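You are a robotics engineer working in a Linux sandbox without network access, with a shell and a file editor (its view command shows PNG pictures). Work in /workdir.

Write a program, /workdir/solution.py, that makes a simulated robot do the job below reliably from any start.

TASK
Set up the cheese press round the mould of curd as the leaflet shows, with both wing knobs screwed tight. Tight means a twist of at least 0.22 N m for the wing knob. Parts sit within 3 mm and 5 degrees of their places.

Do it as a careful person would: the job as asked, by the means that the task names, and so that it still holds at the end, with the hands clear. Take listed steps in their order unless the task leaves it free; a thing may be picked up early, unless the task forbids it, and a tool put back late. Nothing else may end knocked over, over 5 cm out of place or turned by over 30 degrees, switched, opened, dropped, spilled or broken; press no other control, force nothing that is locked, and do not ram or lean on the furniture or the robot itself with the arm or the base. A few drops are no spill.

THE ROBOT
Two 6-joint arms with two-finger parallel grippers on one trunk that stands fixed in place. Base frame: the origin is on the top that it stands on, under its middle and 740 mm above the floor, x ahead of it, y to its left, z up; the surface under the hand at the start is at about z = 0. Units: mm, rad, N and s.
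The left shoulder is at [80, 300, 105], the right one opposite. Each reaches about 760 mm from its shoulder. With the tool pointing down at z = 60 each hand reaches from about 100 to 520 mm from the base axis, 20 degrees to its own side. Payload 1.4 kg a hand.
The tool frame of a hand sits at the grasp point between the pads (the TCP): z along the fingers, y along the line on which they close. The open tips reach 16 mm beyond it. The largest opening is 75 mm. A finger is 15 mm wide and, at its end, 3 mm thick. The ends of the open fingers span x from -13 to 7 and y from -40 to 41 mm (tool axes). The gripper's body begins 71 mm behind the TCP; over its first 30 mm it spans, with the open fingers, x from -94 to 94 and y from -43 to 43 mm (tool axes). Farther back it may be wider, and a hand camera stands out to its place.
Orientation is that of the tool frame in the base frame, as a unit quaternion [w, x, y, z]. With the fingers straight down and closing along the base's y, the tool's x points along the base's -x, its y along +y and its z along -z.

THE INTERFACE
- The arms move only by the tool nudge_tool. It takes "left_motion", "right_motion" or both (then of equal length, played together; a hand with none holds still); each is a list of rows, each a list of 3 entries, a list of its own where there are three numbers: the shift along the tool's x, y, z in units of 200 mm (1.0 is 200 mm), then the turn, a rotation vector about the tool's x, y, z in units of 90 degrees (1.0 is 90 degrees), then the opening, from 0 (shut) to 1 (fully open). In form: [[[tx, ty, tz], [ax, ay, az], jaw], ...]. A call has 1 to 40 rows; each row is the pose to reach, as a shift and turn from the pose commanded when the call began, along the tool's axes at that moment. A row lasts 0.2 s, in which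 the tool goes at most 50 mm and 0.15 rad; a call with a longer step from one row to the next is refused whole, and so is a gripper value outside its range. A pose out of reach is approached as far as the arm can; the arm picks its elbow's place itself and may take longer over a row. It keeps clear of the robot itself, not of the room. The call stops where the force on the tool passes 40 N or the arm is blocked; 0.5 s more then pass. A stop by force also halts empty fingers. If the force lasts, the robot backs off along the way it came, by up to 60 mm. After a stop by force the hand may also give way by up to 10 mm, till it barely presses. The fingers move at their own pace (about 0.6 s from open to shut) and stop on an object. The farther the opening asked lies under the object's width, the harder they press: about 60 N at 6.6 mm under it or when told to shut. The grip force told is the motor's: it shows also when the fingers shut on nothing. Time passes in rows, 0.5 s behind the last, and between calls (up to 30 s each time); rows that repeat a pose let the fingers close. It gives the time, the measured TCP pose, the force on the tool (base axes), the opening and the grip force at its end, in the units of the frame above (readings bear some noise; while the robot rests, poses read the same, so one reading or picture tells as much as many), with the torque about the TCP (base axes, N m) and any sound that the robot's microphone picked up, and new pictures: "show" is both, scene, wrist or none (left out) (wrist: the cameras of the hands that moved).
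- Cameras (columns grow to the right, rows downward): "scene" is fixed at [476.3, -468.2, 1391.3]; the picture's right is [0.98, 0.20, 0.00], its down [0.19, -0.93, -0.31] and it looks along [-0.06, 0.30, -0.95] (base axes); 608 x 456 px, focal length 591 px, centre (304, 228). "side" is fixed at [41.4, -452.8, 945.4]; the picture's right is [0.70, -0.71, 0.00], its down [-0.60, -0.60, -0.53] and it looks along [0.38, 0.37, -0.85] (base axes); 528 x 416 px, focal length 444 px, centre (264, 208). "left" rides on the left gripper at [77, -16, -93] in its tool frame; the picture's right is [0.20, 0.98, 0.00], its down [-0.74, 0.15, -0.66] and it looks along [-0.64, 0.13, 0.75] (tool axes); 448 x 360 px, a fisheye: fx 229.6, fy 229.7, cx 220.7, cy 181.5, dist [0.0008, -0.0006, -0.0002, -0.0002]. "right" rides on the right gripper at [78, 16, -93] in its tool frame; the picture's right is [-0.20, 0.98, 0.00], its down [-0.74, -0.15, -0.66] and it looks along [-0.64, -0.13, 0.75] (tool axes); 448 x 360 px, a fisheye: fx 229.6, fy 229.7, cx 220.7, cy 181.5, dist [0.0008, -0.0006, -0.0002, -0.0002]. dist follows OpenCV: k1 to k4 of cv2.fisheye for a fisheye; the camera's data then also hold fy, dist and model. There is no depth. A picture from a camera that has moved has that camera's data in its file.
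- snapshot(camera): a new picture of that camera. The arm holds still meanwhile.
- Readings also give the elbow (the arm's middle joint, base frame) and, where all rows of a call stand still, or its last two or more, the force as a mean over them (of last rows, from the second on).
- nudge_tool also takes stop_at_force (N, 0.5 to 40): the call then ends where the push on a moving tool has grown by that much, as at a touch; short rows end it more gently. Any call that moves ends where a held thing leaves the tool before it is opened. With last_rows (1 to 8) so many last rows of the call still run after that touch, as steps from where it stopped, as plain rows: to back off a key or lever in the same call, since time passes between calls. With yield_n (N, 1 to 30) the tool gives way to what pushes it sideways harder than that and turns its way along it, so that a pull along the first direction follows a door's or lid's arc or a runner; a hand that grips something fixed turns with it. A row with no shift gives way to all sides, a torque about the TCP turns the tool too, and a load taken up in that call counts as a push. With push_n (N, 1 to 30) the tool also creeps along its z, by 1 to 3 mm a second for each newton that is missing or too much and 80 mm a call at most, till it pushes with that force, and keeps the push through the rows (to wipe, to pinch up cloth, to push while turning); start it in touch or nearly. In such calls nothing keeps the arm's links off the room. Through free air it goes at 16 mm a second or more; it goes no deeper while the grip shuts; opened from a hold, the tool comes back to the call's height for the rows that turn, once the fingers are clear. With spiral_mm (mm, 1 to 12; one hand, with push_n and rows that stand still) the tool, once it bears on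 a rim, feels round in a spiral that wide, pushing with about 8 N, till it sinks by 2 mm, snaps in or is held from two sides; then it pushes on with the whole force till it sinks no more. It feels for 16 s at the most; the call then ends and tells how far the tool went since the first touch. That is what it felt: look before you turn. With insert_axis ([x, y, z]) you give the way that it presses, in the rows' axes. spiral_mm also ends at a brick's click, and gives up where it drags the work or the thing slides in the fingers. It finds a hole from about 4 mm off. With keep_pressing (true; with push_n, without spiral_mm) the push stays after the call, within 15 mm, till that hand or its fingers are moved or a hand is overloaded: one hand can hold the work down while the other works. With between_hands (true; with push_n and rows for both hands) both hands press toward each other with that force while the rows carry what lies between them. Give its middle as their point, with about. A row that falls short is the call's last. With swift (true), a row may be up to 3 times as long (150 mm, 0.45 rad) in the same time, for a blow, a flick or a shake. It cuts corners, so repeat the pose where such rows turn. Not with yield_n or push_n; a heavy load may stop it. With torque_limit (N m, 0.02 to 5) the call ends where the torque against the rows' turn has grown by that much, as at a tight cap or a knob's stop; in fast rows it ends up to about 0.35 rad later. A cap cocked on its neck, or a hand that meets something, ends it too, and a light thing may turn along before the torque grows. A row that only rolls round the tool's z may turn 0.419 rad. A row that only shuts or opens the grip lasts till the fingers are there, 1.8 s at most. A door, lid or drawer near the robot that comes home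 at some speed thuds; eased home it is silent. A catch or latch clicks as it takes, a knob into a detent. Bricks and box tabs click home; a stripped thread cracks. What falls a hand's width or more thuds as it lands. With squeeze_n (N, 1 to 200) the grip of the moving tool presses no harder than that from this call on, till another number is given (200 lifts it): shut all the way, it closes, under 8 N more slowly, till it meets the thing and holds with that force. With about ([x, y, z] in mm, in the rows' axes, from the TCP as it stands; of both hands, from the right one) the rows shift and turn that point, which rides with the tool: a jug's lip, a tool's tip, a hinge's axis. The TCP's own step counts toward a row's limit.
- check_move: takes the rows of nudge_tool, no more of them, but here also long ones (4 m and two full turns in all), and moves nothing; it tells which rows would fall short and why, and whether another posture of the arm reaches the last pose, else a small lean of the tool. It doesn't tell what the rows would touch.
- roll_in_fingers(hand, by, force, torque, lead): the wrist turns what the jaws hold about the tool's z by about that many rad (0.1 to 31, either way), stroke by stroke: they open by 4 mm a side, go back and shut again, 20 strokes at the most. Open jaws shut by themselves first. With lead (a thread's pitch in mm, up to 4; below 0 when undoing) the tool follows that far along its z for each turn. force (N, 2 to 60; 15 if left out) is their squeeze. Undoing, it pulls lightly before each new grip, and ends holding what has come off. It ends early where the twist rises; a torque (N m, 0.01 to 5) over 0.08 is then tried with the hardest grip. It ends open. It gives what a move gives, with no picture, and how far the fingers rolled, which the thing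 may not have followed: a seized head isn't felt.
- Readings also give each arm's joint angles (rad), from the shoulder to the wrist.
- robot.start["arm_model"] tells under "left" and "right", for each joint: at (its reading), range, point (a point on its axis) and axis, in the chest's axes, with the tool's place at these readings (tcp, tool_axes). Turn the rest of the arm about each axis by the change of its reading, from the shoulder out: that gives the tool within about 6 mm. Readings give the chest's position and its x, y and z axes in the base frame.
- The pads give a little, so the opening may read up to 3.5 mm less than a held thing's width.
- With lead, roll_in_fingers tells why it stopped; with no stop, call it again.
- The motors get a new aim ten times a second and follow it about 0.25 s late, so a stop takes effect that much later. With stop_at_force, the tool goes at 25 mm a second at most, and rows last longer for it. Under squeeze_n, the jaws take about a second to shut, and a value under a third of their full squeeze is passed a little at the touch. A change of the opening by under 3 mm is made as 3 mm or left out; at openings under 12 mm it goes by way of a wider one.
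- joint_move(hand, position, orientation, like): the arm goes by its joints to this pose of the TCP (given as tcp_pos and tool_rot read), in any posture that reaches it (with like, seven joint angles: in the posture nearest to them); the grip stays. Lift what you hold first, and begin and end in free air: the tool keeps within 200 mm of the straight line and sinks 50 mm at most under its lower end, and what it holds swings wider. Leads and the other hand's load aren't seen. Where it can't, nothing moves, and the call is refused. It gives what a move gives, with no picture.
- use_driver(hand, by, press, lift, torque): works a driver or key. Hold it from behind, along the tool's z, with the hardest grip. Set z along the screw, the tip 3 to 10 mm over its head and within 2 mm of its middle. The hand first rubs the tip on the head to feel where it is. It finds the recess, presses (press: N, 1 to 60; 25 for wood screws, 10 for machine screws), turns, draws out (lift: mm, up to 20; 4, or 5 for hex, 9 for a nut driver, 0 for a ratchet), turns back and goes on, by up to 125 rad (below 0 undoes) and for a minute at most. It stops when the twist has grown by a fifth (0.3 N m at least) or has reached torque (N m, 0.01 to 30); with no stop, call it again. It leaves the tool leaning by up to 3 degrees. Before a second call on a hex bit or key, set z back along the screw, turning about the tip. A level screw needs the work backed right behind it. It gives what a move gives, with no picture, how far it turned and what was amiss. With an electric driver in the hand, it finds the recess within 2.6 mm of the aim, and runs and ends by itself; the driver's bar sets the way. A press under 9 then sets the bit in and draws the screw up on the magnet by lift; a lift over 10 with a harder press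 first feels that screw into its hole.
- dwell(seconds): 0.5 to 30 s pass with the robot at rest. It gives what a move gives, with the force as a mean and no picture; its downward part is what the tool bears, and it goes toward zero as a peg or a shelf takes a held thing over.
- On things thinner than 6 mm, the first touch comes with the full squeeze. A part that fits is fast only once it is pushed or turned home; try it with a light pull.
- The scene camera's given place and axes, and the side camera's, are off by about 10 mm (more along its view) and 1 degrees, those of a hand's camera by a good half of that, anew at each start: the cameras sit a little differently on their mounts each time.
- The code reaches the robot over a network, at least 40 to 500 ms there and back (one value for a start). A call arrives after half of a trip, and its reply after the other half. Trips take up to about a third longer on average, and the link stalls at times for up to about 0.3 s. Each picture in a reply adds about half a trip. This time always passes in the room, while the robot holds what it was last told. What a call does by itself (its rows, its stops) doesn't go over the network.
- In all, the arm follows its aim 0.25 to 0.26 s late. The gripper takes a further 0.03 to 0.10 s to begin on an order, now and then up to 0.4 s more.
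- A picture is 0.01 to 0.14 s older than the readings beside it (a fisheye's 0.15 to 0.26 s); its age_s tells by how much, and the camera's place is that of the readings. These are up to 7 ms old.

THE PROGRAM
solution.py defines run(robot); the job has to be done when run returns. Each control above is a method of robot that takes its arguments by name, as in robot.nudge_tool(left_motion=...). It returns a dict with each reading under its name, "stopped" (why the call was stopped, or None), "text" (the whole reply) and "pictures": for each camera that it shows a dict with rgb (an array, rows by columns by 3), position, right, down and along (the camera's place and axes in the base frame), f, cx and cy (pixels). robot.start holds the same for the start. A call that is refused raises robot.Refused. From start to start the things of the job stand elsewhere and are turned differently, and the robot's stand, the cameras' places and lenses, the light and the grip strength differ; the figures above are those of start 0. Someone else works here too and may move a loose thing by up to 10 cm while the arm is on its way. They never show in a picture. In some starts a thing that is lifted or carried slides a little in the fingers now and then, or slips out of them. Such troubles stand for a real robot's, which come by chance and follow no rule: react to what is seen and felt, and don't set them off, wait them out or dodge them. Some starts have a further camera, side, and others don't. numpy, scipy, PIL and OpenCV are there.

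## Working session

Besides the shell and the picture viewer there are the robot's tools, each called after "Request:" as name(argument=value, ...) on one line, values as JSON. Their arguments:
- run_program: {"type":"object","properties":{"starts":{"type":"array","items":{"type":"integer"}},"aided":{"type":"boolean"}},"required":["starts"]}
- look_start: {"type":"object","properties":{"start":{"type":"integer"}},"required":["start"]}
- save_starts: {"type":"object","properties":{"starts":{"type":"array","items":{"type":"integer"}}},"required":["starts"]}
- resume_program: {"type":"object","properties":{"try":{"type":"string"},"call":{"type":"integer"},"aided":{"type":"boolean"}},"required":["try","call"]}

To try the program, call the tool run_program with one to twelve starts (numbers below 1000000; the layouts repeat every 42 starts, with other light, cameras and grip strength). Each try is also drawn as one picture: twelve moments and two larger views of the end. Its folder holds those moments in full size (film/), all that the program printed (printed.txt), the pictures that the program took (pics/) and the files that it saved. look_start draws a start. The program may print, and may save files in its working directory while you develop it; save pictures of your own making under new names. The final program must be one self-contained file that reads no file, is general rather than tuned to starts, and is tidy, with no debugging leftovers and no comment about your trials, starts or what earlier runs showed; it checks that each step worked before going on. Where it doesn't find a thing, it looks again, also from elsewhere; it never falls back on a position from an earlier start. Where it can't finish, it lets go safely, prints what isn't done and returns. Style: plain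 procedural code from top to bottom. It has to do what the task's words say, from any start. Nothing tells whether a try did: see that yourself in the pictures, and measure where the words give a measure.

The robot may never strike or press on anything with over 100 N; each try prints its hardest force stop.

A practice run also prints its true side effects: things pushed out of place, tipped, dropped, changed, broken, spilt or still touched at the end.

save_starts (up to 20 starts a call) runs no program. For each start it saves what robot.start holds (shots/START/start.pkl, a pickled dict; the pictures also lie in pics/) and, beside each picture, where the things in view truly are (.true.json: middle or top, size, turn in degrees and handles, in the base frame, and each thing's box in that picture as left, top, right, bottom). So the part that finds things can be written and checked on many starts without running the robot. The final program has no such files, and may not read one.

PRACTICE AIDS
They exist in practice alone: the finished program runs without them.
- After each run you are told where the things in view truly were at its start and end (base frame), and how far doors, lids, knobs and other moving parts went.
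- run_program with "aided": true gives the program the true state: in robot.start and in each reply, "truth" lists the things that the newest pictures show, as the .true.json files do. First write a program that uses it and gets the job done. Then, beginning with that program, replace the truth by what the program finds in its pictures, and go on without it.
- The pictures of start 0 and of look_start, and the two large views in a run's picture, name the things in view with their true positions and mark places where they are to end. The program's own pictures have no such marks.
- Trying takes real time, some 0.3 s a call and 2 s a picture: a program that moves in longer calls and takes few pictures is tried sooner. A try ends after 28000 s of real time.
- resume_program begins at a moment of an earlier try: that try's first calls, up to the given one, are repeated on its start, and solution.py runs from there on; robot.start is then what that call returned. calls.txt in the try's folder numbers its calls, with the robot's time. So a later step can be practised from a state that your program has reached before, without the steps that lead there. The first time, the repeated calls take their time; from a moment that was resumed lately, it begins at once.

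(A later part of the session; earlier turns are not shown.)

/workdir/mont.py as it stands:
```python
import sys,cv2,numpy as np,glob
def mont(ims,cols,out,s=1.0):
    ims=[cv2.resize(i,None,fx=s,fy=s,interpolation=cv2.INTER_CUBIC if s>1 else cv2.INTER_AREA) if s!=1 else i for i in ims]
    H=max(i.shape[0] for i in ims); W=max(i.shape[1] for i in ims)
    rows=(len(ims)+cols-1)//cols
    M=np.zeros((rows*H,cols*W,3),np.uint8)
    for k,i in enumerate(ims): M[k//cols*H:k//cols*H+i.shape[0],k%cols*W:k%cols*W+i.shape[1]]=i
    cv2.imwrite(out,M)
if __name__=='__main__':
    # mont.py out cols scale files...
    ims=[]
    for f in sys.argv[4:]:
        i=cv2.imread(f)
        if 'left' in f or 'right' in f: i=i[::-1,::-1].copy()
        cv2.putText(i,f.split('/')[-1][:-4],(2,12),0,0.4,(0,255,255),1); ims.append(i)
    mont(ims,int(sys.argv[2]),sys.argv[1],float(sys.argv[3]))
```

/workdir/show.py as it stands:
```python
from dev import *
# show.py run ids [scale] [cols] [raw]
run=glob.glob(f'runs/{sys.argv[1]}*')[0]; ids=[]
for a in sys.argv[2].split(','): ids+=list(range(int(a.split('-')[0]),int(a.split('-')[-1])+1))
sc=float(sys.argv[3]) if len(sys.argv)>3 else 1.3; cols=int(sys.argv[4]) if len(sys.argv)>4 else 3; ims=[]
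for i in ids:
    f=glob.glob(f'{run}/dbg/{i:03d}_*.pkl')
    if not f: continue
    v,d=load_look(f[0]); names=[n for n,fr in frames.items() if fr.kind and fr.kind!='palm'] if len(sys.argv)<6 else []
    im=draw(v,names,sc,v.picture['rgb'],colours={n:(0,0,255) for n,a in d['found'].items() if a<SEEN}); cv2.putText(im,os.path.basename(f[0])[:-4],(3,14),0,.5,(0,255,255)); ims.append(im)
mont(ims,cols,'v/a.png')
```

```bash
cd /workdir && cat src/d_vision.py; W=200 ./lg 049_start9 | head -70
```

```text
# ---------------------------------------------------------------- what is where: frames and their uncertainty

frames = {}
belief = Record(cov=np.zeros((0, 0)))


def new_block(sigmas):
    """Makes room in the filter for further unknowns and returns their indices."""
    n, k = len(belief.cov), len(sigmas)
    cov = np.zeros((n + k, n + k))
    cov[:n, :n], cov[n:, n:] = belief.cov, np.diag(np.square(sigmas))
    belief.cov = cov
    return np.arange(n, n + k)


def reset_block(block, cov):
    belief.cov[block, :], belief.cov[:, block] = 0, 0
    belief.cov[np.ix_(block, block)] = cov


def spread(T, sideways, height, lean, yaw):
    """Covariance, in the axes of the pose T, of errors along and about the room's axes."""
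    R = np.kron(np.eye(2), T[:3, :3])
    return R.T @ np.diag(np.square([sideways, sideways, height, lean, lean, yaw]) + 1e-12) @ R


def world(name):
    return np.eye(4) if name is None else world(frames[name].parent) @ frames[name].T


def put(name, T, sigmas, parent=None, kind=None):
    """Declares a frame to be at the pose T in the room, fixed to a parent, with these errors (see spread)."""
    if name not in frames:
        frames[name] = Record(block=new_block(np.zeros(6)), arm=None, witnesses=set())
    frame = frames[name]
    frame.kind, frame.parent, frame.T = kind, parent, inv(world(parent)) @ T
    reset_block(frame.block, spread(T, *sigmas))


def loosen(name, *sigmas):
    block = frames[name].block
    belief.cov[np.ix_(block, block)] += spread(world(name), *sigmas)


def chain(name):
    return [] if name is None else [name] + chain(frames[name].parent)


def nudge_frames(step):
    for name, frame in frames.items():
        if frame.arm is not None:
            frame.arm.errors = frame.arm.errors + step[frame.block]
            locate_hand(name)
        elif len(frame.block) and step[frame.block].any():
            frame.T = frame.T @ pose(rot(step[frame.block[3:]]), step[frame.block[:3]])


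def remember():
    return belief.cov.copy(), {name: (f.T, f.arm and f.arm.errors) for name, f in frames.items()}


def restore(memory):
    belief.cov = memory[0].copy()
    for name, (T, errors) in memory[1].items():
        frames[name].T = T
        if errors is not None:
            frames[name].arm.errors = errors


# ---------------------------------------------------------------- pictures and model edges

SPILL, SPILL_DOUBT = 0.3, 0.3


def make_view(camera, picture):
    """A picture with its colour gradients: one channel of brightness, two of hue."""
    rgb = cv2.GaussianBlur(picture["rgb"].astype(np.float32), (0, 0), 0.7)
    level = rgb.mean(2, keepdims=True) + 20
    grey = cv2.GaussianBlur(level, (0, 0), 4.0)[..., None]
    hue = cv2.GaussianBlur((rgb + 20) / level, (0, 0), 2.0)
    gradients = []
    for dx, dy in ((1, 0), (0, 1)):
        g = cv2.Scharr(rgb, cv2.CV_32F, dx, dy, scale=1 / 32) / grey
        light = g.mean(2, keepdims=True)
        tint = g - light * hue
        gradients.append(np.dstack([light, 1.3 * (tint[..., 0] - tint[..., 2]), 2.0 * tint[..., 1]]))
    gx, gy = gradients
    tensor = np.dstack([(gx * gx).sum(2), (gx * gy).sum(2), (gy * gy).sum(2)])
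    return Record(camera=camera, rgb=rgb, tensor=tensor, maps=None, plan=None, fisheye=picture.get("model") == "fisheye",
                  f=picture["f"], centre=np.array([picture["cx"], picture["cy"]]) - 0.5, size=np.array(rgb.shape[1::-1]))


def project(view, points):
    """Pixels of points given in the camera's axes."""
    if view.fisheye:
        off = np.maximum(np.hypot(points[..., 0], points[..., 1]), 1e-9)
        return view.centre + points[..., :2] * (view.f * np.arctan2(off, points[..., 2]) / off)[..., None]
    return view.centre + points[..., :2] * (view.f / np.maximum(points[..., 2], 1e-3))[..., None]


def in_picture(view, pixels, border=3):
    inside = ((pixels > border) & (pixels < view.size - 1 - border)).all(-1)
    return inside & (norm(pixels - view.centre) < 236 - border) if view.fisheye else inside


def hidden(eye, points, skip=(), hands=SIDE):
    """Which points of the room are hidden from the eye by the things and the arms."""
    covered = np.zeros(len(points), bool)
    ray, length = unit(points - eye), norm(points - eye)
    for name, frame in frames.items():
        if frame.kind is None or name in skip:
            continue
        shape, back = MODELS[frame.kind], inv(world(name))
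        centre = apply(inv(back), shape.middle) - eye
        near = np.flatnonzero(~covered & (norm(centre - ray * np.clip(ray @ centre, 0, length)[:, None]) < shape.radius))
        for solid in shape.solids if len(near) else ():
            covered[near] |= length_inside(solid, apply(back, eye), apply(back, points[near])) > 0.6
    return covered | hidden_by_links(eye, ray, length, hands)


def model_edges(kind, eye, focal, spacing):
    """Edge points, directions and weights of a model seen from an eye in its own axes, about `spacing` pixels apart."""
    shape = MODELS[kind]
    per_sample = EDGE_STEP * focal / max(norm(shape.middle - eye) - 0.4 * shape.radius, 40)
    edges = shape.edges[::max(1, int(round(spacing / per_sample)))]
    centre, direction, radius = edges[:, :3], edges[:, 3:6], edges[:, 6:7]
    to_eye = eye - centre
    to_eye -= direction * (to_eye * direction).sum(1, keepdims=True)
    sine = np.minimum(np.abs(radius) / np.maximum(norm(to_eye), 1e-6)[:, None], 1)
    points = centre + radius * np.sqrt(1 - sine ** 2) * np.cross(direction, unit(to_eye)) + np.abs(radius) * sine * unit(to_eye)
    return points, direction, edges[:, 7]


def outline(view, name, spacing=2.5):
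    """The edge points of a thing that the view should show."""
    T, camera = world(name), world(view.camera)
    points, directions, weights = model_edges(frames[name].kind, apply(inv(T), camera[:3, 3]), view.f, spacing)
    local = apply(inv(camera) @ T, points)
    keep = in_picture(view, project(view, local))
    keep[keep] = ~hidden(camera[:3, 3], apply(T, points[keep]))
    return Record(view=view, name=name, points=points[keep], directions=directions[keep], weights=weights[keep])


def linearise(edges):
    """Pixels and normals of an outline, and how its pixels move with each unknown of the filter."""
    view, T = edges.view, world(edges.name)
    back = inv(world(view.camera))
    points = apply(T, edges.points)
    local = apply(back, points)
    pixels = project(view, local)
    slope = np.stack([(project(view, local + 0.01 * axis) - pixels) / 0.01 for axis in back[:3, :3].T], -1)
    tangent = np.einsum("nij,nj->ni", slope, edges.directions @ T[:3, :3].T)
    normals = unit(tangent)[:, ::-1] * [1, -1]
    jacobian = np.zeros((len(points), 2, len(belief.cov)))
    carriers, viewers = chain(edges.name), chain(view.camera)
    for name in set(carriers) ^ set(viewers):
        frame, F = frames[name], world(name)
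        if len(frame.block):
            along = slope @ F[:3, :3]
            twist = np.concatenate([along, np.cross(apply(inv(F), points)[:, None], along)], -1)
            jacobian[:, :, frame.block] = (1 if name in carriers else -1) * (twist if frame.arm is None else twist @ frame.arm.gain)
    facing = np.minimum(1, 1.5 * norm(tangent) / norm(slope.reshape(-1, 6)) * np.sqrt(2))
    return pixels, normals, jacobian, edges.weights * facing


def edge_strength(tensor, nx, ny):
    """Contrast across the normal (nx, ny), lessened where the picture's edge runs another way."""
    across = np.maximum(tensor[..., 0] * nx * nx + 2 * tensor[..., 1] * nx * ny + tensor[..., 2] * ny * ny, 0)
    return np.sqrt(across) * (across / (tensor[..., 0] + tensor[..., 2] + 1e-5)) ** 2


def trust(strength):
    return strength ** 2 / (strength ** 2 + 0.06 ** 2)


def nearest_edges(view, pixels, normals, reach):
    """For each pixel the offset along its normal to the likeliest edge of the picture, and the trust in that edge."""
    offsets = np.arange(-np.ceil(2.5 * reach) - 1, np.ceil(2.5 * reach) + 1.1, 0.5)
    at = (pixels[:, None] + offsets[:, None] * normals[:, None]).astype(np.float32)
    s = edge_strength(cv2.remap(view.tensor, at[..., 0], at[..., 1], cv2.INTER_CUBIC), normals[:, :1], normals[:, 1:])
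    before, mid, after = s[:, :-4], s[:, 2:-2], s[:, 4:]
    peak = (mid >= s[:, 1:-3]) & (mid > s[:, 3:-1])
    where = offsets[2:-2] + np.clip(0.5 * (before - after) / np.minimum(before - 2 * mid + after, -1e-9), -0.5, 0.5)
    best = (peak * trust(mid) * mid ** 0.5 * np.exp(-0.5 * (where / reach) ** 2)).argmax(1)
    rows = np.arange(len(pixels))
    return where[rows, best], (peak * trust(mid))[rows, best]


def glare(view, pixels, normals):
    """The contrast across edges, from -1 to 1. Light spills over an edge, which is seen shifted toward its dark side."""
    at = (pixels[:, None] + normals[:, None] * [[-2], [2]]).astype(np.float32)
    behind, ahead = cv2.remap(view.rgb, at[..., 0], at[..., 1], cv2.INTER_LINEAR).mean(2).T + 10
    return (behind - ahead) / (behind + ahead)


def agreement(edges):
    """The share of an outline that lies on edges of the picture."""
    if len(edges.points) < 6:
        return 0.0
    pixels, normals, _, weights = linearise(edges)
    offset, found = nearest_edges(edges.view, pixels, normals, 1.0)
    return float(weights @ (found * np.exp(-0.5 * (offset / 0.9) ** 2)) / weights.sum())


def refine(outlines, start=None, reaches=(2.5, 2.0, 1.5, 1.0, 0.8, 0.8)):
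    """One iterated Kalman update, which pulls the outlines onto the edges of their pictures."""
    outlines = [edges for edges in outlines if len(edges.points) >= 6]
    if not outlines:
        return
    n = len(belief.cov)
    total = np.zeros(n) if start is None else start.copy()
    nudge_frames(total)
    for reach in reaches:
        information, pull = np.zeros((n, n)), np.zeros(n)
        for edges in outlines:
            pixels, normals, jacobian, weights = linearise(edges)
            offset, found = nearest_edges(edges.view, pixels, normals, reach)
            spill = glare(edges.view, pixels + offset[:, None] * normals, normals)
            offset = offset - SPILL * spill
            used = np.flatnonzero(jacobian.any((0, 1)))
            rows = np.einsum("ni,nij->nj", normals, jacobian[:, :, used])
            weights = weights * found / (1 + (offset / reach) ** 2) ** 2
            weights *= 1 / (0.6 ** 2 * (1 + weights.sum() / 60))
            weighted = rows.T * weights - np.outer(rows.T @ (weights * spill), weights * spill) / (weights @ spill ** 2 + SPILL_DOUBT ** -2)
            edges.spill = SPILL + (weights * spill) @ offset / (weights @ spill ** 2 + SPILL_DOUBT ** -2), (weights @ spill ** 2) ** -0.5  #D
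            information[np.ix_(used, used)] += weighted @ rows
            pull[used] += weighted @ (offset + rows @ total[used])
        cov = np.linalg.solve(np.eye(n) + belief.cov @ information, belief.cov)
        step = cov @ pull - total
        nudge_frames(step)
        total += step
    belief.cov = (cov + cov.T) / 2


def edge_maps(view):
    """Trust in an edge near each pixel, for eight directions, less what any place thereabouts would score."""
    if view.maps is None:
        maps = []
        for a in np.arange(8) * np.pi / 8:
            m = cv2.GaussianBlur(cv2.dilate(trust(edge_strength(view.tensor, np.cos(a), np.sin(a))).astype(np.float32), np.ones((2, 2))), (0, 0), 1.0)
            maps.append(m - 0.7 * cv2.blur(m, (25, 25)))
        view.maps = np.pad(np.array(maps), ((0, 0), (1, 1), (1, 1)))
    return view.maps


def map_values(view, pixels, normals):
    direction = np.round(np.arctan2(normals[..., 1], normals[..., 0]) * 8 / np.pi).astype(int) % 8
    x, y = (np.clip(pixels[..., k] + 2, 0, view.size[k] + 1).astype(int) for k in (0, 1))
    return edge_maps(view)[direction, y, x]


def map_scores(view, pixels, normals, weights):
    """Mean edge score of outlines given as pixels of shape (..., n, 2)."""
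    return map_values(view, pixels, normals) @ weights / weights.sum()


def first_guesses(outlines, count=4):
    """Steps of the filter that bring the outlines of one view near its edges, from a search along the main uncertainties."""
    view = outlines[0].view
    pixels, normals, jacobian, weights = (np.concatenate(part) for part in zip(*map(linearise, outlines)))
    used = np.flatnonzero(jacobian.any((0, 1)))
    if not len(used):
        return [None]
    pick = np.unique(np.linspace(0, len(pixels) - 1, 160).astype(int))
    pixels, normals, jacobian, weights = pixels[pick], normals[pick], jacobian[pick][:, :, used], weights[pick]
    values, vectors = np.linalg.eigh(belief.cov[np.ix_(used, used)])
    root = vectors * np.sqrt(np.maximum(values, 0))
    across = np.einsum("ni,nij->nj", normals, jacobian) @ root
    sizes, modes = np.linalg.svd(across / np.sqrt(len(pixels)), full_matrices=False)[1:]
    if sizes[0] < 0.8:
        return [None]
    sizes, modes = sizes[:6], modes[:6][sizes[:6] > 0.3]
    sizes = sizes[:len(modes)]
    motion = np.moveaxis(jacobian @ (root @ modes.T), -1, 0).reshape(len(modes), -1).astype(np.float32)

    def rate(z):
        moved = pixels.astype(np.float32) + (z.astype(np.float32) @ motion).reshape(len(z), -1, 2)
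        return map_scores(view, moved, normals, weights) - 0.004 * (z ** 2).sum(1)

    step = 1.3
    while np.prod(2 * np.floor(3 * sizes[:3] / step) + 1) > 30000:
        step *= 1.1
    axes = [np.arange(-int(3 * s / step), int(3 * s / step) + 1) * step / s if k < 3 else [0.0] for k, s in enumerate(sizes)]
    grid = np.stack(np.meshgrid(*axes, indexing="ij"), -1).reshape(-1, len(sizes))
    scores = np.concatenate([rate(part) for part in np.array_split(grid, len(grid) // 3000 + 1)])
    found, random = [], np.random.default_rng(0)
    for _ in range(3 * count):
        z = grid[scores.argmax()]
        scores[norm((grid - z) * sizes) < 2.2 * step] = -9
        for scale in (2.0, 1.5, 1.0, 0.7, 0.5):
            trials = z + np.vstack([0 * z, random.normal(size=(100, len(z))) * np.minimum(scale / sizes, 0.5 * scale)])
            rates = rate(trials)
            z = trials[rates.argmax()]
        found.append((rates.max(), z))
    found.sort(key=lambda item: -item[0])
    gain = belief.cov[:, used] @ (vectors / np.sqrt(np.maximum(values, 1e-14)) * (values > 1e-14)) @ modes.T
    kept = []
    for score, z in found:
        if score > 0.7 * found[0][0] - 0.02 and all(norm((z - other) * sizes) > 1.5 for other in kept):
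            kept.append(z)
    return [gain @ z for z in kept[:count]]


def match(view, names, least=0.0):
    """Fits these things to a view and returns how well they agree with it; a fit worse than `least` is undone."""
    before, best = remember(), (least, None)
    outlines = [edges for edges in (outline(view, name) for name in names) if len(edges.points) >= 6]
    if not outlines:
        return 0.0
    for guess in first_guesses(outlines):
        if guess is not None:
            nudge_frames(guess)
            outlines = [outline(view, edges.name) for edges in outlines]
            restore(before)
        refine(outlines, guess)
        score = np.average([agreement(edges) for edges in outlines], weights=[np.sqrt(len(e.points) + 1e-9) for e in outlines])
        if score > best[0]:
            best = score, remember()
        restore(before)
    if best[1] is None:
        return 0.0
    restore(best[1])
    return best[0]
[1 rest [np.float64(0.57), np.float64(0.71)]
[1 search scene unsure ['base', 'board', 'dish', 'mould', 'follower', 'wooden_bar', 'spring 1', 'metal_bar', 'washer 1', 'knob 1', 'pin'] missing ['block', 'spring 2', 'washer 2', 'knob 2']
[2 search side unsure ['follower', 'block', 'knob 2'] missing ['spring 2', 'washer 2']
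[3 look 5 left 4 {'base': 0.65, 'knob 2': 0}
[3 search left unsure ['follower', 'block', 'spring 2', 'knob 2'] missing ['washer 2']
[4 search right unsure ['spring 2', 'knob 2'] missing ['washer 2']
[7 look 9 scene 15 {'base': 0.71, 'knob 2': 0.2}
[7 forgot knob 2 0.2 0.46 1
[7 search scene unsure ['knob 2'] missing ['washer 2']
[8 search side unsure ['knob 2'] missing ['washer 2']
[10 search left unsure [] missing ['washer 2']
[12 search left unsure [] missing ['washer 2']
[14 search left unsure [] missing ['washer 2']
[17 search right unsure [] missing ['washer 2']
[20 search left unsure [] missing ['washer 2']
[23 search right unsure [] missing ['washer 2']
[27 search left unsure [] missing ['washer 2']
[29 look 27 left 8 {'base': 0.66, 'follower': 0.19}
[29 search left unsure [] missing ['washer 2']
[33 search right unsure [] missing ['washer 2']
[36 search left unsure [] missing ['washer 2']
[39 search right unsure [] missing ['washer 2']
[43 search left unsure [] missing ['washer 2']
[45 search left unsure [] missing ['washer 2']
[48 search right unsure [] missing ['washer 2']
[51 search left unsure [] missing ['washer 2']
[54 search right unsure [] missing ['washer 2']
[54 survey {'base': 10, 'leaflet': 10, 'board': 11, 'dish': 15, 'mould': 9, 'follower': 9, 'block': 8, 'wooden_bar': 10, 'spring 1': 11, 'spring 2': 12, 'metal_bar': 10, 'washer 1': 11, 'knob 1': 9, '
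[54 ===== set_base base checkpoint 54 cpu 44 wall 262 MB 319
[54 truth base [434, 61, 112] [0, 224] -87 0
[54 mine [424.92 63.65 -3.64] 93.7 base [424.92 63.65 -3.64] 93.7
[54 ===== fit dish checkpoint 54 cpu 44 wall 262 MB 319
[57 look 45 left 9 {'dish': 0.81}
[57 spout [ 0.72 0.03 34.74 0.86]
[57 plan dish left cost 1.9 tilt 28 [ 36.18 -45.84 26.17] None
[59 look 46 left 5 {'dish': 0.64}
[61 look 47 left 4 {'dish': 0.59}
[66 closed dish 2.9 [0.05 0.26 0.21]
[68 look 48 left 4 {'dish': 0.62}
[68 place dish cost 0.51 drop 0
[70 look 49 left 5 {'dish': 0.68}
[72 look 50 left 5 {'base': 0.54, 'dish': 0.68}
[73 lined up 3.6 [[-0.5, -0.2, 5.6]]
[73 belief - truth [-4. 0. -7.]
[74 look 51 left 5 {'base': 0.55, 'dish': 0.7}
[74 lined up 0.4 [[-0.1, 0.3, 5.9]]
[74 belief - truth [-0. -0. 1.]
[78 sunk [[0.4, -0.3, -5.5]] [-0.9, -0.2, -1.4]
[79 look 52 left 5 {'base': 0.47, 'dish': 0.67}
[79 spout [0.59 0.35 0.02 0.96]
[79 true up [[0.5, 0, -0.7], [0.3, 0, -0.8]]
[80 seated [0.75 0.51 0.91] [-0.6, 0.8, 4.6]
[84 look 53 left 5 {'dish': 0.76}
[84 placed dish seen [0.76] [-0.35 -0.98 30.96] high 1 lean 0.4
[86 look 54 left 8 {'dish': 0.75}
[86 spout [ 0.74 0.05 -0.76 0.95]
[86 misfit 0.8 1.4 0.4 0.7
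[86 truth base [434, 61, 112] [0, 224] -87 0
[86 truth dish [427, 60, 41] [30, 51] -87 0
[86 mine [425.75 64.52 26.72] -86.9 base [424.96 64.56 -3.28] 93.8
[86 ===== fit mould checkpoint 86 cpu 48 wall 327 MB 319
[86 plan mould left cost 1.17 tilt 42 [ -5.15 -43. 67.29] None
[88 look 55 left 5 {'mould': 0.74}
[90 look 56 left 4 {'mould': 0.7}
[93 closed mould 3.6 [-1.97 0.49 -0.65]
[95 look 57 left 4 {'mould': 0.75}
[95 place mould cost 0.43 drop 0
[97 look 58 left 6 {'mould': 0.74}
[99 look 59 left 7 {'dish': 0.4, 'mould': 0.75}
[101 lined up 3 [[0.1, 0.6, 6.5]]
```

```bash
cd /workdir && ./py show.py 049_start9 11-16 1.3 3 && cat dev.py zoom.py t28.py
```

```text
import sys,glob,pickle,json,time,os
sys.path.insert(0,'/workdir')
_files=[f for f in sorted(glob.glob('/workdir/src/[a-z]_*.py'))]
for _f in _files: exec(compile(open(_f).read(),_f,'exec'))
from mont import mont
np.set_printoptions(precision=2,suppress=True,linewidth=170)
def all_truth(s,extra=()):
    import truth as tr
    out=tr.truth(s%42 if s!=60 else 60)
    for t in extra:
        if not any(o['name']==t['name'] and np.linalg.norm(np.array(o['centre'])-t['centre'])<3 for o in out): out.append(t)
    return out
def clear():
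    frames.clear(); arms.clear(); belief.cov=np.zeros((0,0))
def put_truth(things,sig=(0.4,0.2,0.1*DEG,0.4*DEG)):
    names=[]
    for t in things:
        k=KIND[t['name']]
        if k not in MODELS or 3<t['tilt']<60: continue
        n=k if k not in('spring','washer','knob') else f"{k} {1+sum(x.startswith(k) for x in names)}"
        if n in names: continue
        put(n,truth_pose(t),sig,None,k); names.append(n)
    return names
def read_q(r,h):
    w,x,y,z=r[h+'_tool_rot']; T=pose(Rotation.from_quat([x,y,z,w]).as_matrix(),r[h+'_tcp_pos']); return ik(h,T)
def campose(p): 
    U,_,V=np.linalg.svd(np.array([p['right'],p['down'],p['along']]).T); return pose(U@V,p['position'])
DEV.offline=True
def load_look(f):
    d=pickle.load(open(f,'rb')); load_state(d['state']); belief.cov=belief.cov.astype(float)
    p=dict(d['picture']); p['rgb']=cv2.imdecode(p['rgb'],1); v=make_view(d['camera'],p); v.picture=p
    return v,d
from dev import *
# zoom.py run ids name [radius] [cols]: crops round a thing, raw over drawn
run=glob.glob(f'runs/{sys.argv[1]}*')[0]; ids=[]
for a in sys.argv[2].split(','): ids+=list(range(int(a.split('-')[0]),int(a.split('-')[-1])+1))
name=sys.argv[3]; r=int(sys.argv[4]) if len(sys.argv)>4 else 60; cols=int(sys.argv[5]) if len(sys.argv)>5 else 4; ims=[]
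for i in ids:
    f=glob.glob(f'{run}/dbg/{i:03d}_*.pkl')
    if not f: continue
    v,d=load_look(f[0]); names=[n for n,fr in frames.items() if fr.kind and fr.kind!='palm']
    c=project(v,apply(inv(world(v.camera)),middle_of(name))); s=180/r
    a=draw(v,[],s,v.picture['rgb'],(c,r),0.6); b=draw(v,names,s,v.picture['rgb'],(c,r),0.6,colours={name:(0,0,255)})
    cv2.putText(a,os.path.basename(f[0])[:-4],(3,14),0,.5,(0,255,255)); ims.append(np.vstack([a,b]))
mont(ims,cols,'v/a.png')
from t24 import *
ALL=["base","leaflet","board",*PARTS]
class Fake:
    def __init__(s,r): s.r=r
    def snapshot(s,camera): return dict(pictures={camera:s.r['pictures'][camera]})
def start(s):
    r=tr.load(s); clear(); link.robot=Fake(r); link.reply=r; link.leaflet_fit=0
    for h in SIDE: add_hand(h,read_q(r,h),75.)
    for n in ALL: forget(n)
    return r
def rate(s):
    T=tr.truth(s); res={}
    for n in things():
        d=judge(kind_of(n),world(n),T); res[n]=d
    return res
if __name__=='__main__':
  ss=tr.starts()[int(sys.argv[1])::int(sys.argv[2])] if len(sys.argv)>2 else [int(a) for a in sys.argv[1].split(',')]
  for s in ss:
    r=start(s); t0=time.time()
    for cam in os.environ.get('CAMS','scene,side,left,right').split(','):
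        search(cam,ALL)
        if os.environ.get('V'): print(cam,{n:(round(d),len(frames[n].witnesses)) for n,d in rate(s).items()})
    res=rate(s); med=np.median([d for d in res.values() if d>=0])
    print(s,f'{time.time()-t0:.0f}s med {med:.0f}','bad',{n:(round(d),len(frames[n].witnesses)) for n,d in res.items() if d>med+9},'once',[n for n in things() if len(frames[n].witnesses)<2 and res[n]<=med+9],'none',[n for n in ALL if n not in things()],flush=True)
```

View /workdir/v/a.png

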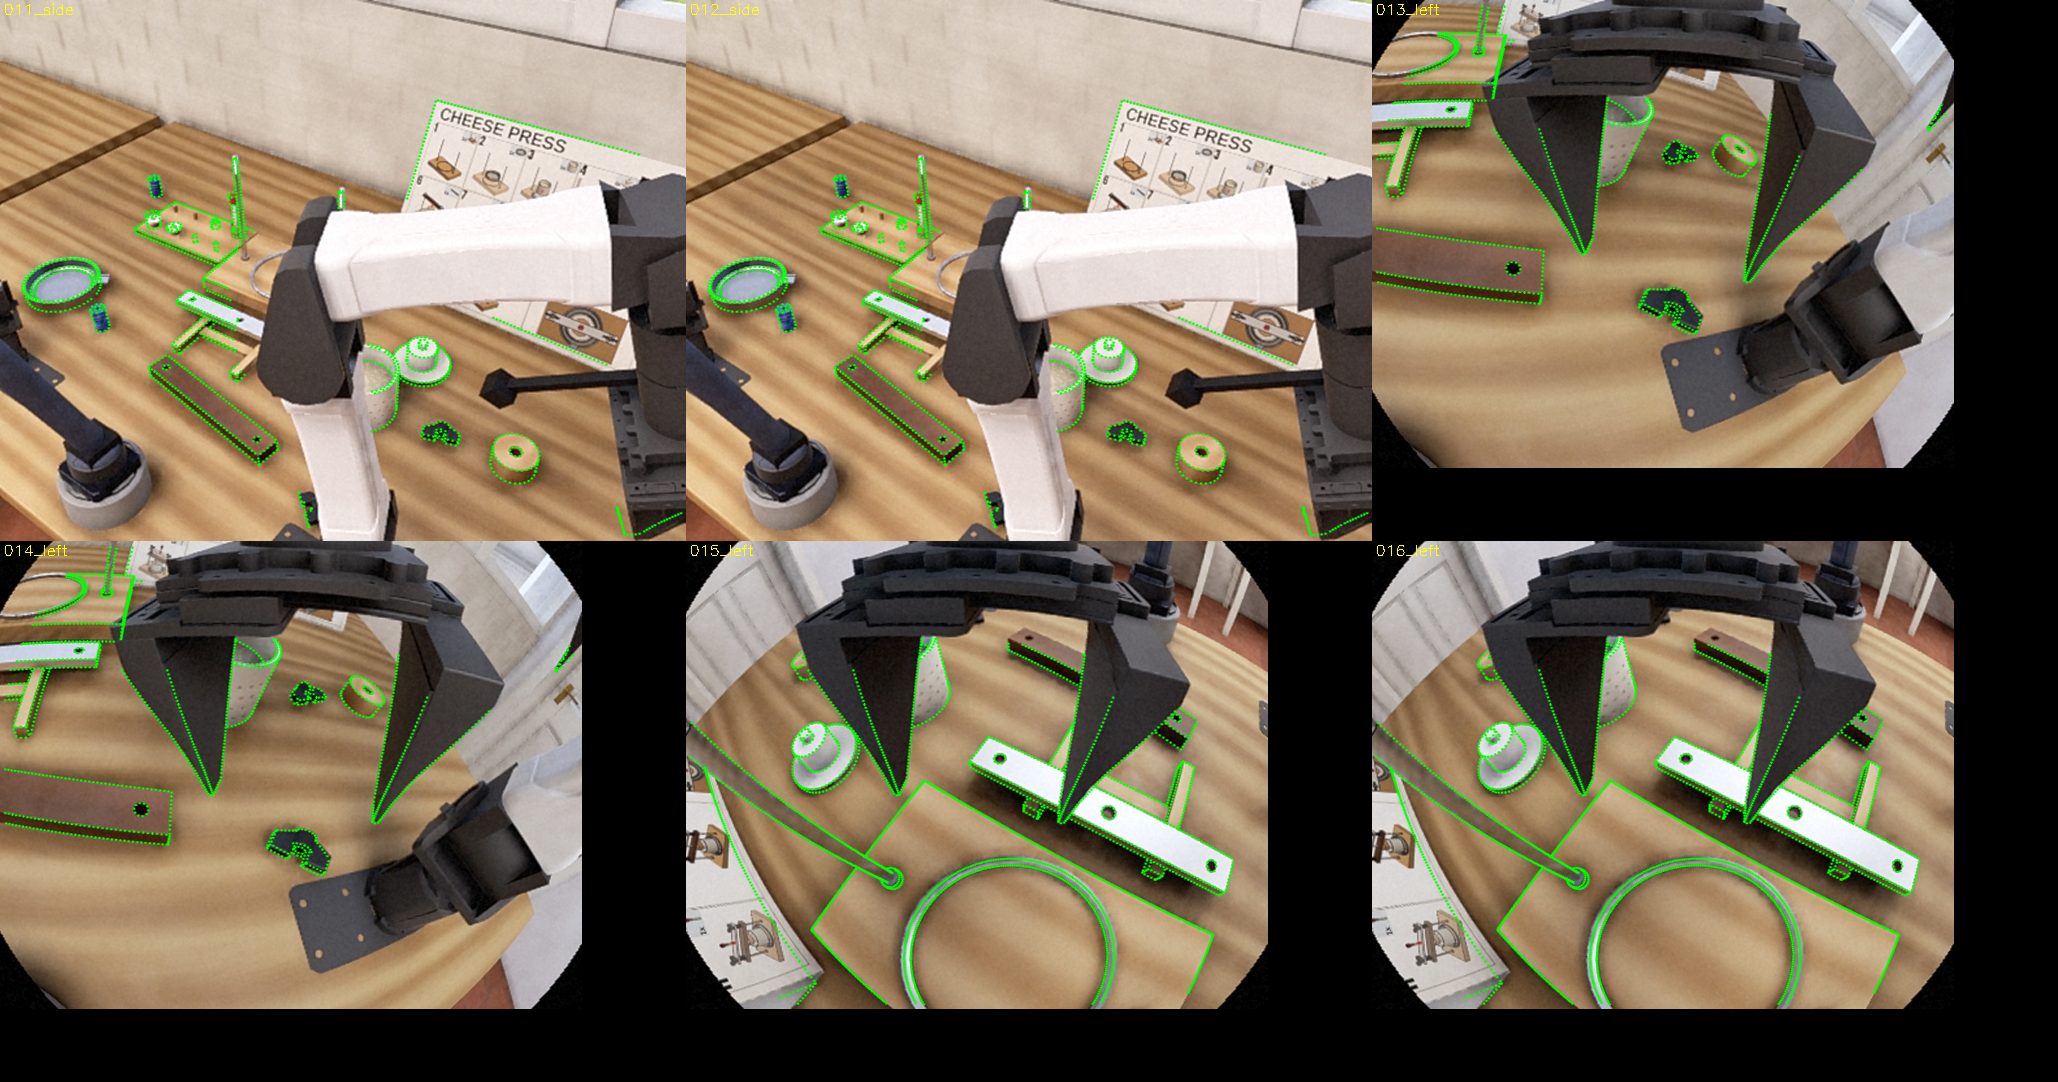

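```bash
cd /workdir && W=150 ./lg 049_start28 '= fit metal_bar' | grep -v 'search\|belief' | head -60; echo; W=150 ./lg 049_start7 '= fit knob 1' | grep -v 'search\|belief\|grip \|turned\|step' | head -70
```

```text
[376 ===== fit metal_bar checkpoint 376 cpu 61 wall 834 MB 320
[376 plan metal_bar left cost 18.66 tilt 30 [-56.88 0. 17.44] [[ 0. 0. 1. ]
 179.13 158.22]]
[378 look 127 left 9 {'metal_bar': 0.93, 'knob 1': 0.11}
[380 look 128 left 6 {'metal_bar': 0.89}
[385 closed metal_bar 27.6 [ 0.01 -0.15 -0.34]
[387 look 129 left 7 {'metal_bar': 0.79}
[387 SETBACK the left arm finds no free way 
[388 look 130 scene 9 {'base': 0.69}
[389 look 131 side 10 {'base': 0.69}
[391 look 132 left 8 {'metal_bar': 0.79}
[393 look 133 left 4 {'metal_bar': 0.75}
[400 look 134 scene 9 {'metal_bar': 0.87}
[401 look 136 side 10 {'metal_bar': 0.74}
[402 look 138 left 4 {'metal_bar': 0.92}
[405 look 142 scene 9 {'metal_bar': 0.9}
[406 look 144 side 9 {}
[406 plan metal_bar left cost 12.68 tilt 30 [39.12 0. 17.44] [[ 0. 0. 1. ]
 190.92 158.67]]
[408 look 146 left 3 {'metal_bar': 0.92}
[410 look 147 left 2 {'metal_bar': 0.87}
[415 closed metal_bar 27.6 [ 0.61 -1.33 -1.85]
[417 look 148 left 2 {'metal_bar': 0.75}
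[419 look 149 left 10 {'metal_bar': 0.76}
[424 plan metal_bar left cost 2.56 tilt 52 [-45.23 0. 8.21] None
[424 SETBACK the left arm finds no free way 
[425 look 150 scene 9 {'base': 0.68}
[426 look 151 side 9 {'base': 0.71}
[427 look 152 scene 9 {'metal_bar': 0.88}
[428 look 154 side 9 {}
[429 look 156 left 9 {'metal_bar': 0.85}
[432 look 160 scene 9 {'metal_bar': 0.89}
[433 look 162 side 9 {'metal_bar': 0.78}
[433 plan metal_bar left cost 2.58 tilt 52 [-45.23 0. 8.21] None
[435 look 164 left 8 {'metal_bar': 0.7}
[437 look 165 left 9 {'metal_bar': 0.51}
[440 closed metal_bar 27.6 [0.47 0.52 0.43]
[441 SETBACK stopped in row 6 (left hand): the held thing left the tool; the commanded pose is now the measured one 
[442 look 166 scene 10 {'base': 0.7, 'metal_bar': 0.29}
[443 look 167 side 9 {'base': 0.7}
[447 look 168 scene 9 {'block': 0.21}
[448 look 170 side 9 {}
[449 look 172 left 7 {}
[452 look 176 scene 9 {'block': 0.22}
[453 look 178 side 9 {}
[456 look 180 left 3 {}
[458 look 182 left 9 {}
[461 look 184 right 1 {}
[464 look 186 left 9 {}
[471 look 190 left 2 {}
[474 look 192 left 9 {}
[477 look 194 right 1 {}
[480 look 196 left 3 {}
[487 look 200 left 3 {}
[489 look 202 left 9 {}
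[492 look 204 right 7 {}
[495 look 206 left 7 {}
[498 look 208 right 6 {}
[498 SETBACK the metal_bar isn't found 
[499 look 210 scene 9 {'base': 0.59, 'block': 0.16}

[385 ===== fit knob 1 checkpoint 385 cpu 65 wall 915 MB 318
[385 shove knob 1 right 8.8 inf [0. 1. 0.] [[ -0.34 -0.32 -0.88]
 122.73 -241.48 18.47]]
[401 shove knob 1 right 5.2 inf [0.92 0.38 0. ] [[ -0.3 -0.17 -0.94]
 84.36 -172.78 19.19]]
[418 plan knob 1 right cost 5.78 tilt 105 [ -0. -11.05 12.08] None
[421 SETBACK the knob 1 has moved 
[422 look 130 scene 9 {'base': 0.72}
[423 look 131 side 5 {'base': 0.58}
[431 plan knob 1 left cost 5.79 tilt 75 [ 0. 11.05 21.92] None
[439 closed knob 1 47.3 [-0.78 -1.79 -0.53]
[441 place knob 1 cost 7.08 drop 0
[448 lined up 4.6 [[-0.4, 0.1, 6.7]]
[449 look 150 right 10 {'base': 0.65, 'follower': 0.24, 'knob 1': 0.57}
[450 lined up 0.6 [[-0.4, 0.3, 6.8]]
[454 sunk [[0.4, 0.6, -0.5]] [0.5, 2.2, 3.8]
[455 sunk [[0.6, 1, -0.3]] [1.4, -0.2, 1.7]
[459 rose 3 [-0.2, 0.3, -5.9]
[461 SETBACK the left arm can't reach that far 
[462 look 152 scene 9 {'base': 0.72}
[463 look 153 side 5 {'base': 0.6}
[466 placed knob 1 seen [0.61] [ 94.93 -0.41 221.36] high 1.3 lean 1
[619 total 1993
[621 truth base [389, 160, 112] [0, 224] -90 0
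[621 truth knob [389, 255, 225] [213, 237] -72 0
[621 mine [383.81 261.09 213.18] 18.7 base [383.99 166.16 -1.14] 90.5
[621 ===== fit knob 2 checkpoint 621 cpu 88 wall 1752 MB 318
[621 plan knob 2 right cost 2.17 tilt 60 [ -0. -11.29 21.34] None
[630 closed knob 2 47 [ 0.45 -0.22 0.3 ]
[632 place knob 2 cost 0.48 drop 0
[639 lined up 1.4 [[-1.4, 0, 3.8]]
[643 sunk [[-0.4, 0.5, 2.5]] [0.4, 1, 2.4]
[644 sunk [[-1.8, -0.4, -1.7]] [0.1, 0.4, 1]
[648 rose 2.1 [0, -3.9, -6.6]
[652 placed knob 2 [-95.1 0.05 221.94]
[652 ===== turn knob 2 checkpoint 652 cpu 90 wall 1855 MB 318
[814 total 1991
[816 truth base [393, 157, 112] [0, 224] -88 0
[816 truth knob [397, 63, 225] [213, 237] -6 0
[816 truth knob [389, 252, 225] [213, 237] -159 0
[816 mine [393.35 69.27 212.43] 83.7 base [388.76 164.44 -2.26] 92.3
[816 ===== tighten knob 2 checkpoint 816 cpu 104 wall 2538 MB 318
[969 total 321
[971 truth base [394, 157, 112] [0, 224] -87 0
[971 truth knob [398, 62, 224] [212, 236] -60 0
[971 truth knob [390, 252, 225] [213, 237] -159 0
[971 mine [391.58 68.67 212.2 ] 114.3 base [387.48 163.77 -1.94] 92.4
[971 ===== tighten knob 1 checkpoint 971 cpu 110 wall 3026 MB 318
[1025 total 183
[1027 truth base [394, 157, 112] [0, 224] -87 0
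[1027 truth knob [398, 62, 224] [212, 236] -64 0
[1027 truth knob [390, 252, 225] [213, 237] 56 0
[1027 mine [383.53 258.8 212.79] -164.5 base [387.48 163.59 -1.51] 92.2
[1027 ===== fit pin checkpoint 1027 cpu 112 wall 3198 MB 318
[1027 plan pin left cost 1.21 tilt 46 [-9.02 0. 80.62] None
[1029 look 219 left 9 {'pin': 0.73}
[1031 look 220 left 9 {'pin': 0.67}
[1034 closed pin 16.6 [-0.98 1.14 -0.06]
[1036 look 221 left 10 {'pin': 0.68}
[1036 place pin cost 0.6 drop 0
[1038 look 222 left 8 {'pin': 0.66}
[1041 look 223 right 10 {'metal_bar': 0.58, 'pin': 0.51}
[1042 look 224 left 8 {'metal_bar': 0.8, 'pin': 0.62}
[1045 lined up 4.6 [[-0.1, -0.6, 7]]
[1046 look 225 right 10 {'metal_bar': 0.57, 'pin': 0.53}
[1047 look 226 left 9 {'metal_bar': 0.83, 'pin': 0.61}
[1050 lined up 1.7 [[-1.7, -0.2, 5.3]]
[1054 sunk [[1.7, -1.1, -3.4]] [0.5, -0.3, 2.5]
[1055 sunk [[-0.3, -0.4, -6.2]] [2.8, -2.1, 2.1]
[1056 down 0.4 lean 0.1 [2.3, -0.9, 0.6]
```

```bash
cd /workdir && ./py show.py 049_start28 129,149,166,170,172,182 1.3 3; sed -n '/499 /,/606 /p' runs/049_start28/log.txt | grep -a 'search\|plan\|SETB\|closed' | cut -c1-150 | head -30; cat ck.py
```

```text
[501 1023s] search scene unsure [] missing ['metal_bar']
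[502 1023s] search side unsure [] missing ['metal_bar']
[503 1023s] search left unsure [] missing ['metal_bar']
[504 1023s] search right unsure [] missing ['metal_bar']
[506 1038s] search scene unsure [] missing ['metal_bar']
[507 1038s] search side unsure [] missing ['metal_bar']
[510 1054s] search left unsure [] missing ['metal_bar']
[512 1062s] search left unsure [] missing ['metal_bar']
[515 1071s] search right unsure [] missing ['metal_bar']
[518 1083s] search left unsure [] missing ['metal_bar']
[521 1095s] search right unsure [] missing ['metal_bar']
[525 1113s] search left unsure [] missing ['metal_bar']
[528 1126s] search left unsure [] missing ['metal_bar']
[531 1134s] search right unsure [] missing ['metal_bar']
[534 1145s] search left unsure [] missing ['metal_bar']
[537 1157s] search right unsure [] missing ['metal_bar']
[541 1174s] search left unsure [] missing ['metal_bar']
[543 1180s] search left unsure [] missing ['metal_bar']
[546 1196s] search right unsure [] missing ['metal_bar']
[549 1214s] search left unsure ['metal_bar'] missing []
[551 1218s] search left unsure ['metal_bar'] missing []
[551 1218s] plan metal_bar left cost 9.82 tilt 28 [40.8   0.   15.18] [[  0.     0.     1.  ]
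[558 1238s] closed metal_bar 27.6 [-0.93 -0.1   0.54]
[568 1257s] plan metal_bar right cost 2.48 tilt 90 [57.75 13.35  4.75] None
[578 1283s] closed metal_bar 9.6 [-0.57 -1.93 -0.87]
[605 1326s] plan washer 1 left cost 2.24 tilt 50 [-10.16   0.     8.08] None
[609 1344s] SETBACK the washer 1 isn't where it was 
[612 1344s] search scene unsure ['washer 1'] missing []
[613 1344s] search side unsure [] missing []
[614 1344s] search left unsure [] missing []
from dev import *
def ck(run,n):
    c=pickle.load(open(f'/workdir/runs/{run}/ck/{n}.pkl','rb')); load_state(c['state']); return c
def why(name,top=6):
    """the best grasps with what limits them"""
    kind=kind_of(name); where=world(name); rows=[]
    for h in SIDE:
        for g in GRASPS[kind]:
            for sy in SYMMETRY[kind]:
                at=where@sy@g.T
                if at[2,2]>=0.2: continue
                tools=np.array([at@shift(0,0,-b) for b in (0,22,60)]); qs=joints_for(h,tools); room=joint_room(qs).min()
                if room<0: continue
                rows.append((clearance(h,qs,wary_balls(h,opening_for(g.width)),[name],[(kind,where)],False,12).min(),h,at,qs,g,room))
    rows.sort(key=lambda r:-r[0])
    for c,h,at,qs,g,room in rows[:top]:
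        b=wary_balls(h,opening_for(g.width)); al=things()
        each={o:round(clearance(h,qs,b,[x for x in al if x!=o],(),False,12).min(),1) for o in al+[None]}
        print(h,round(c,1),'room',round(room,2),'tcp',at[:3,3].round(),'z',at[:3,2].round(2),'w',g.width,{o:v for o,v in each.items() if v<each[None] or o is None})
```

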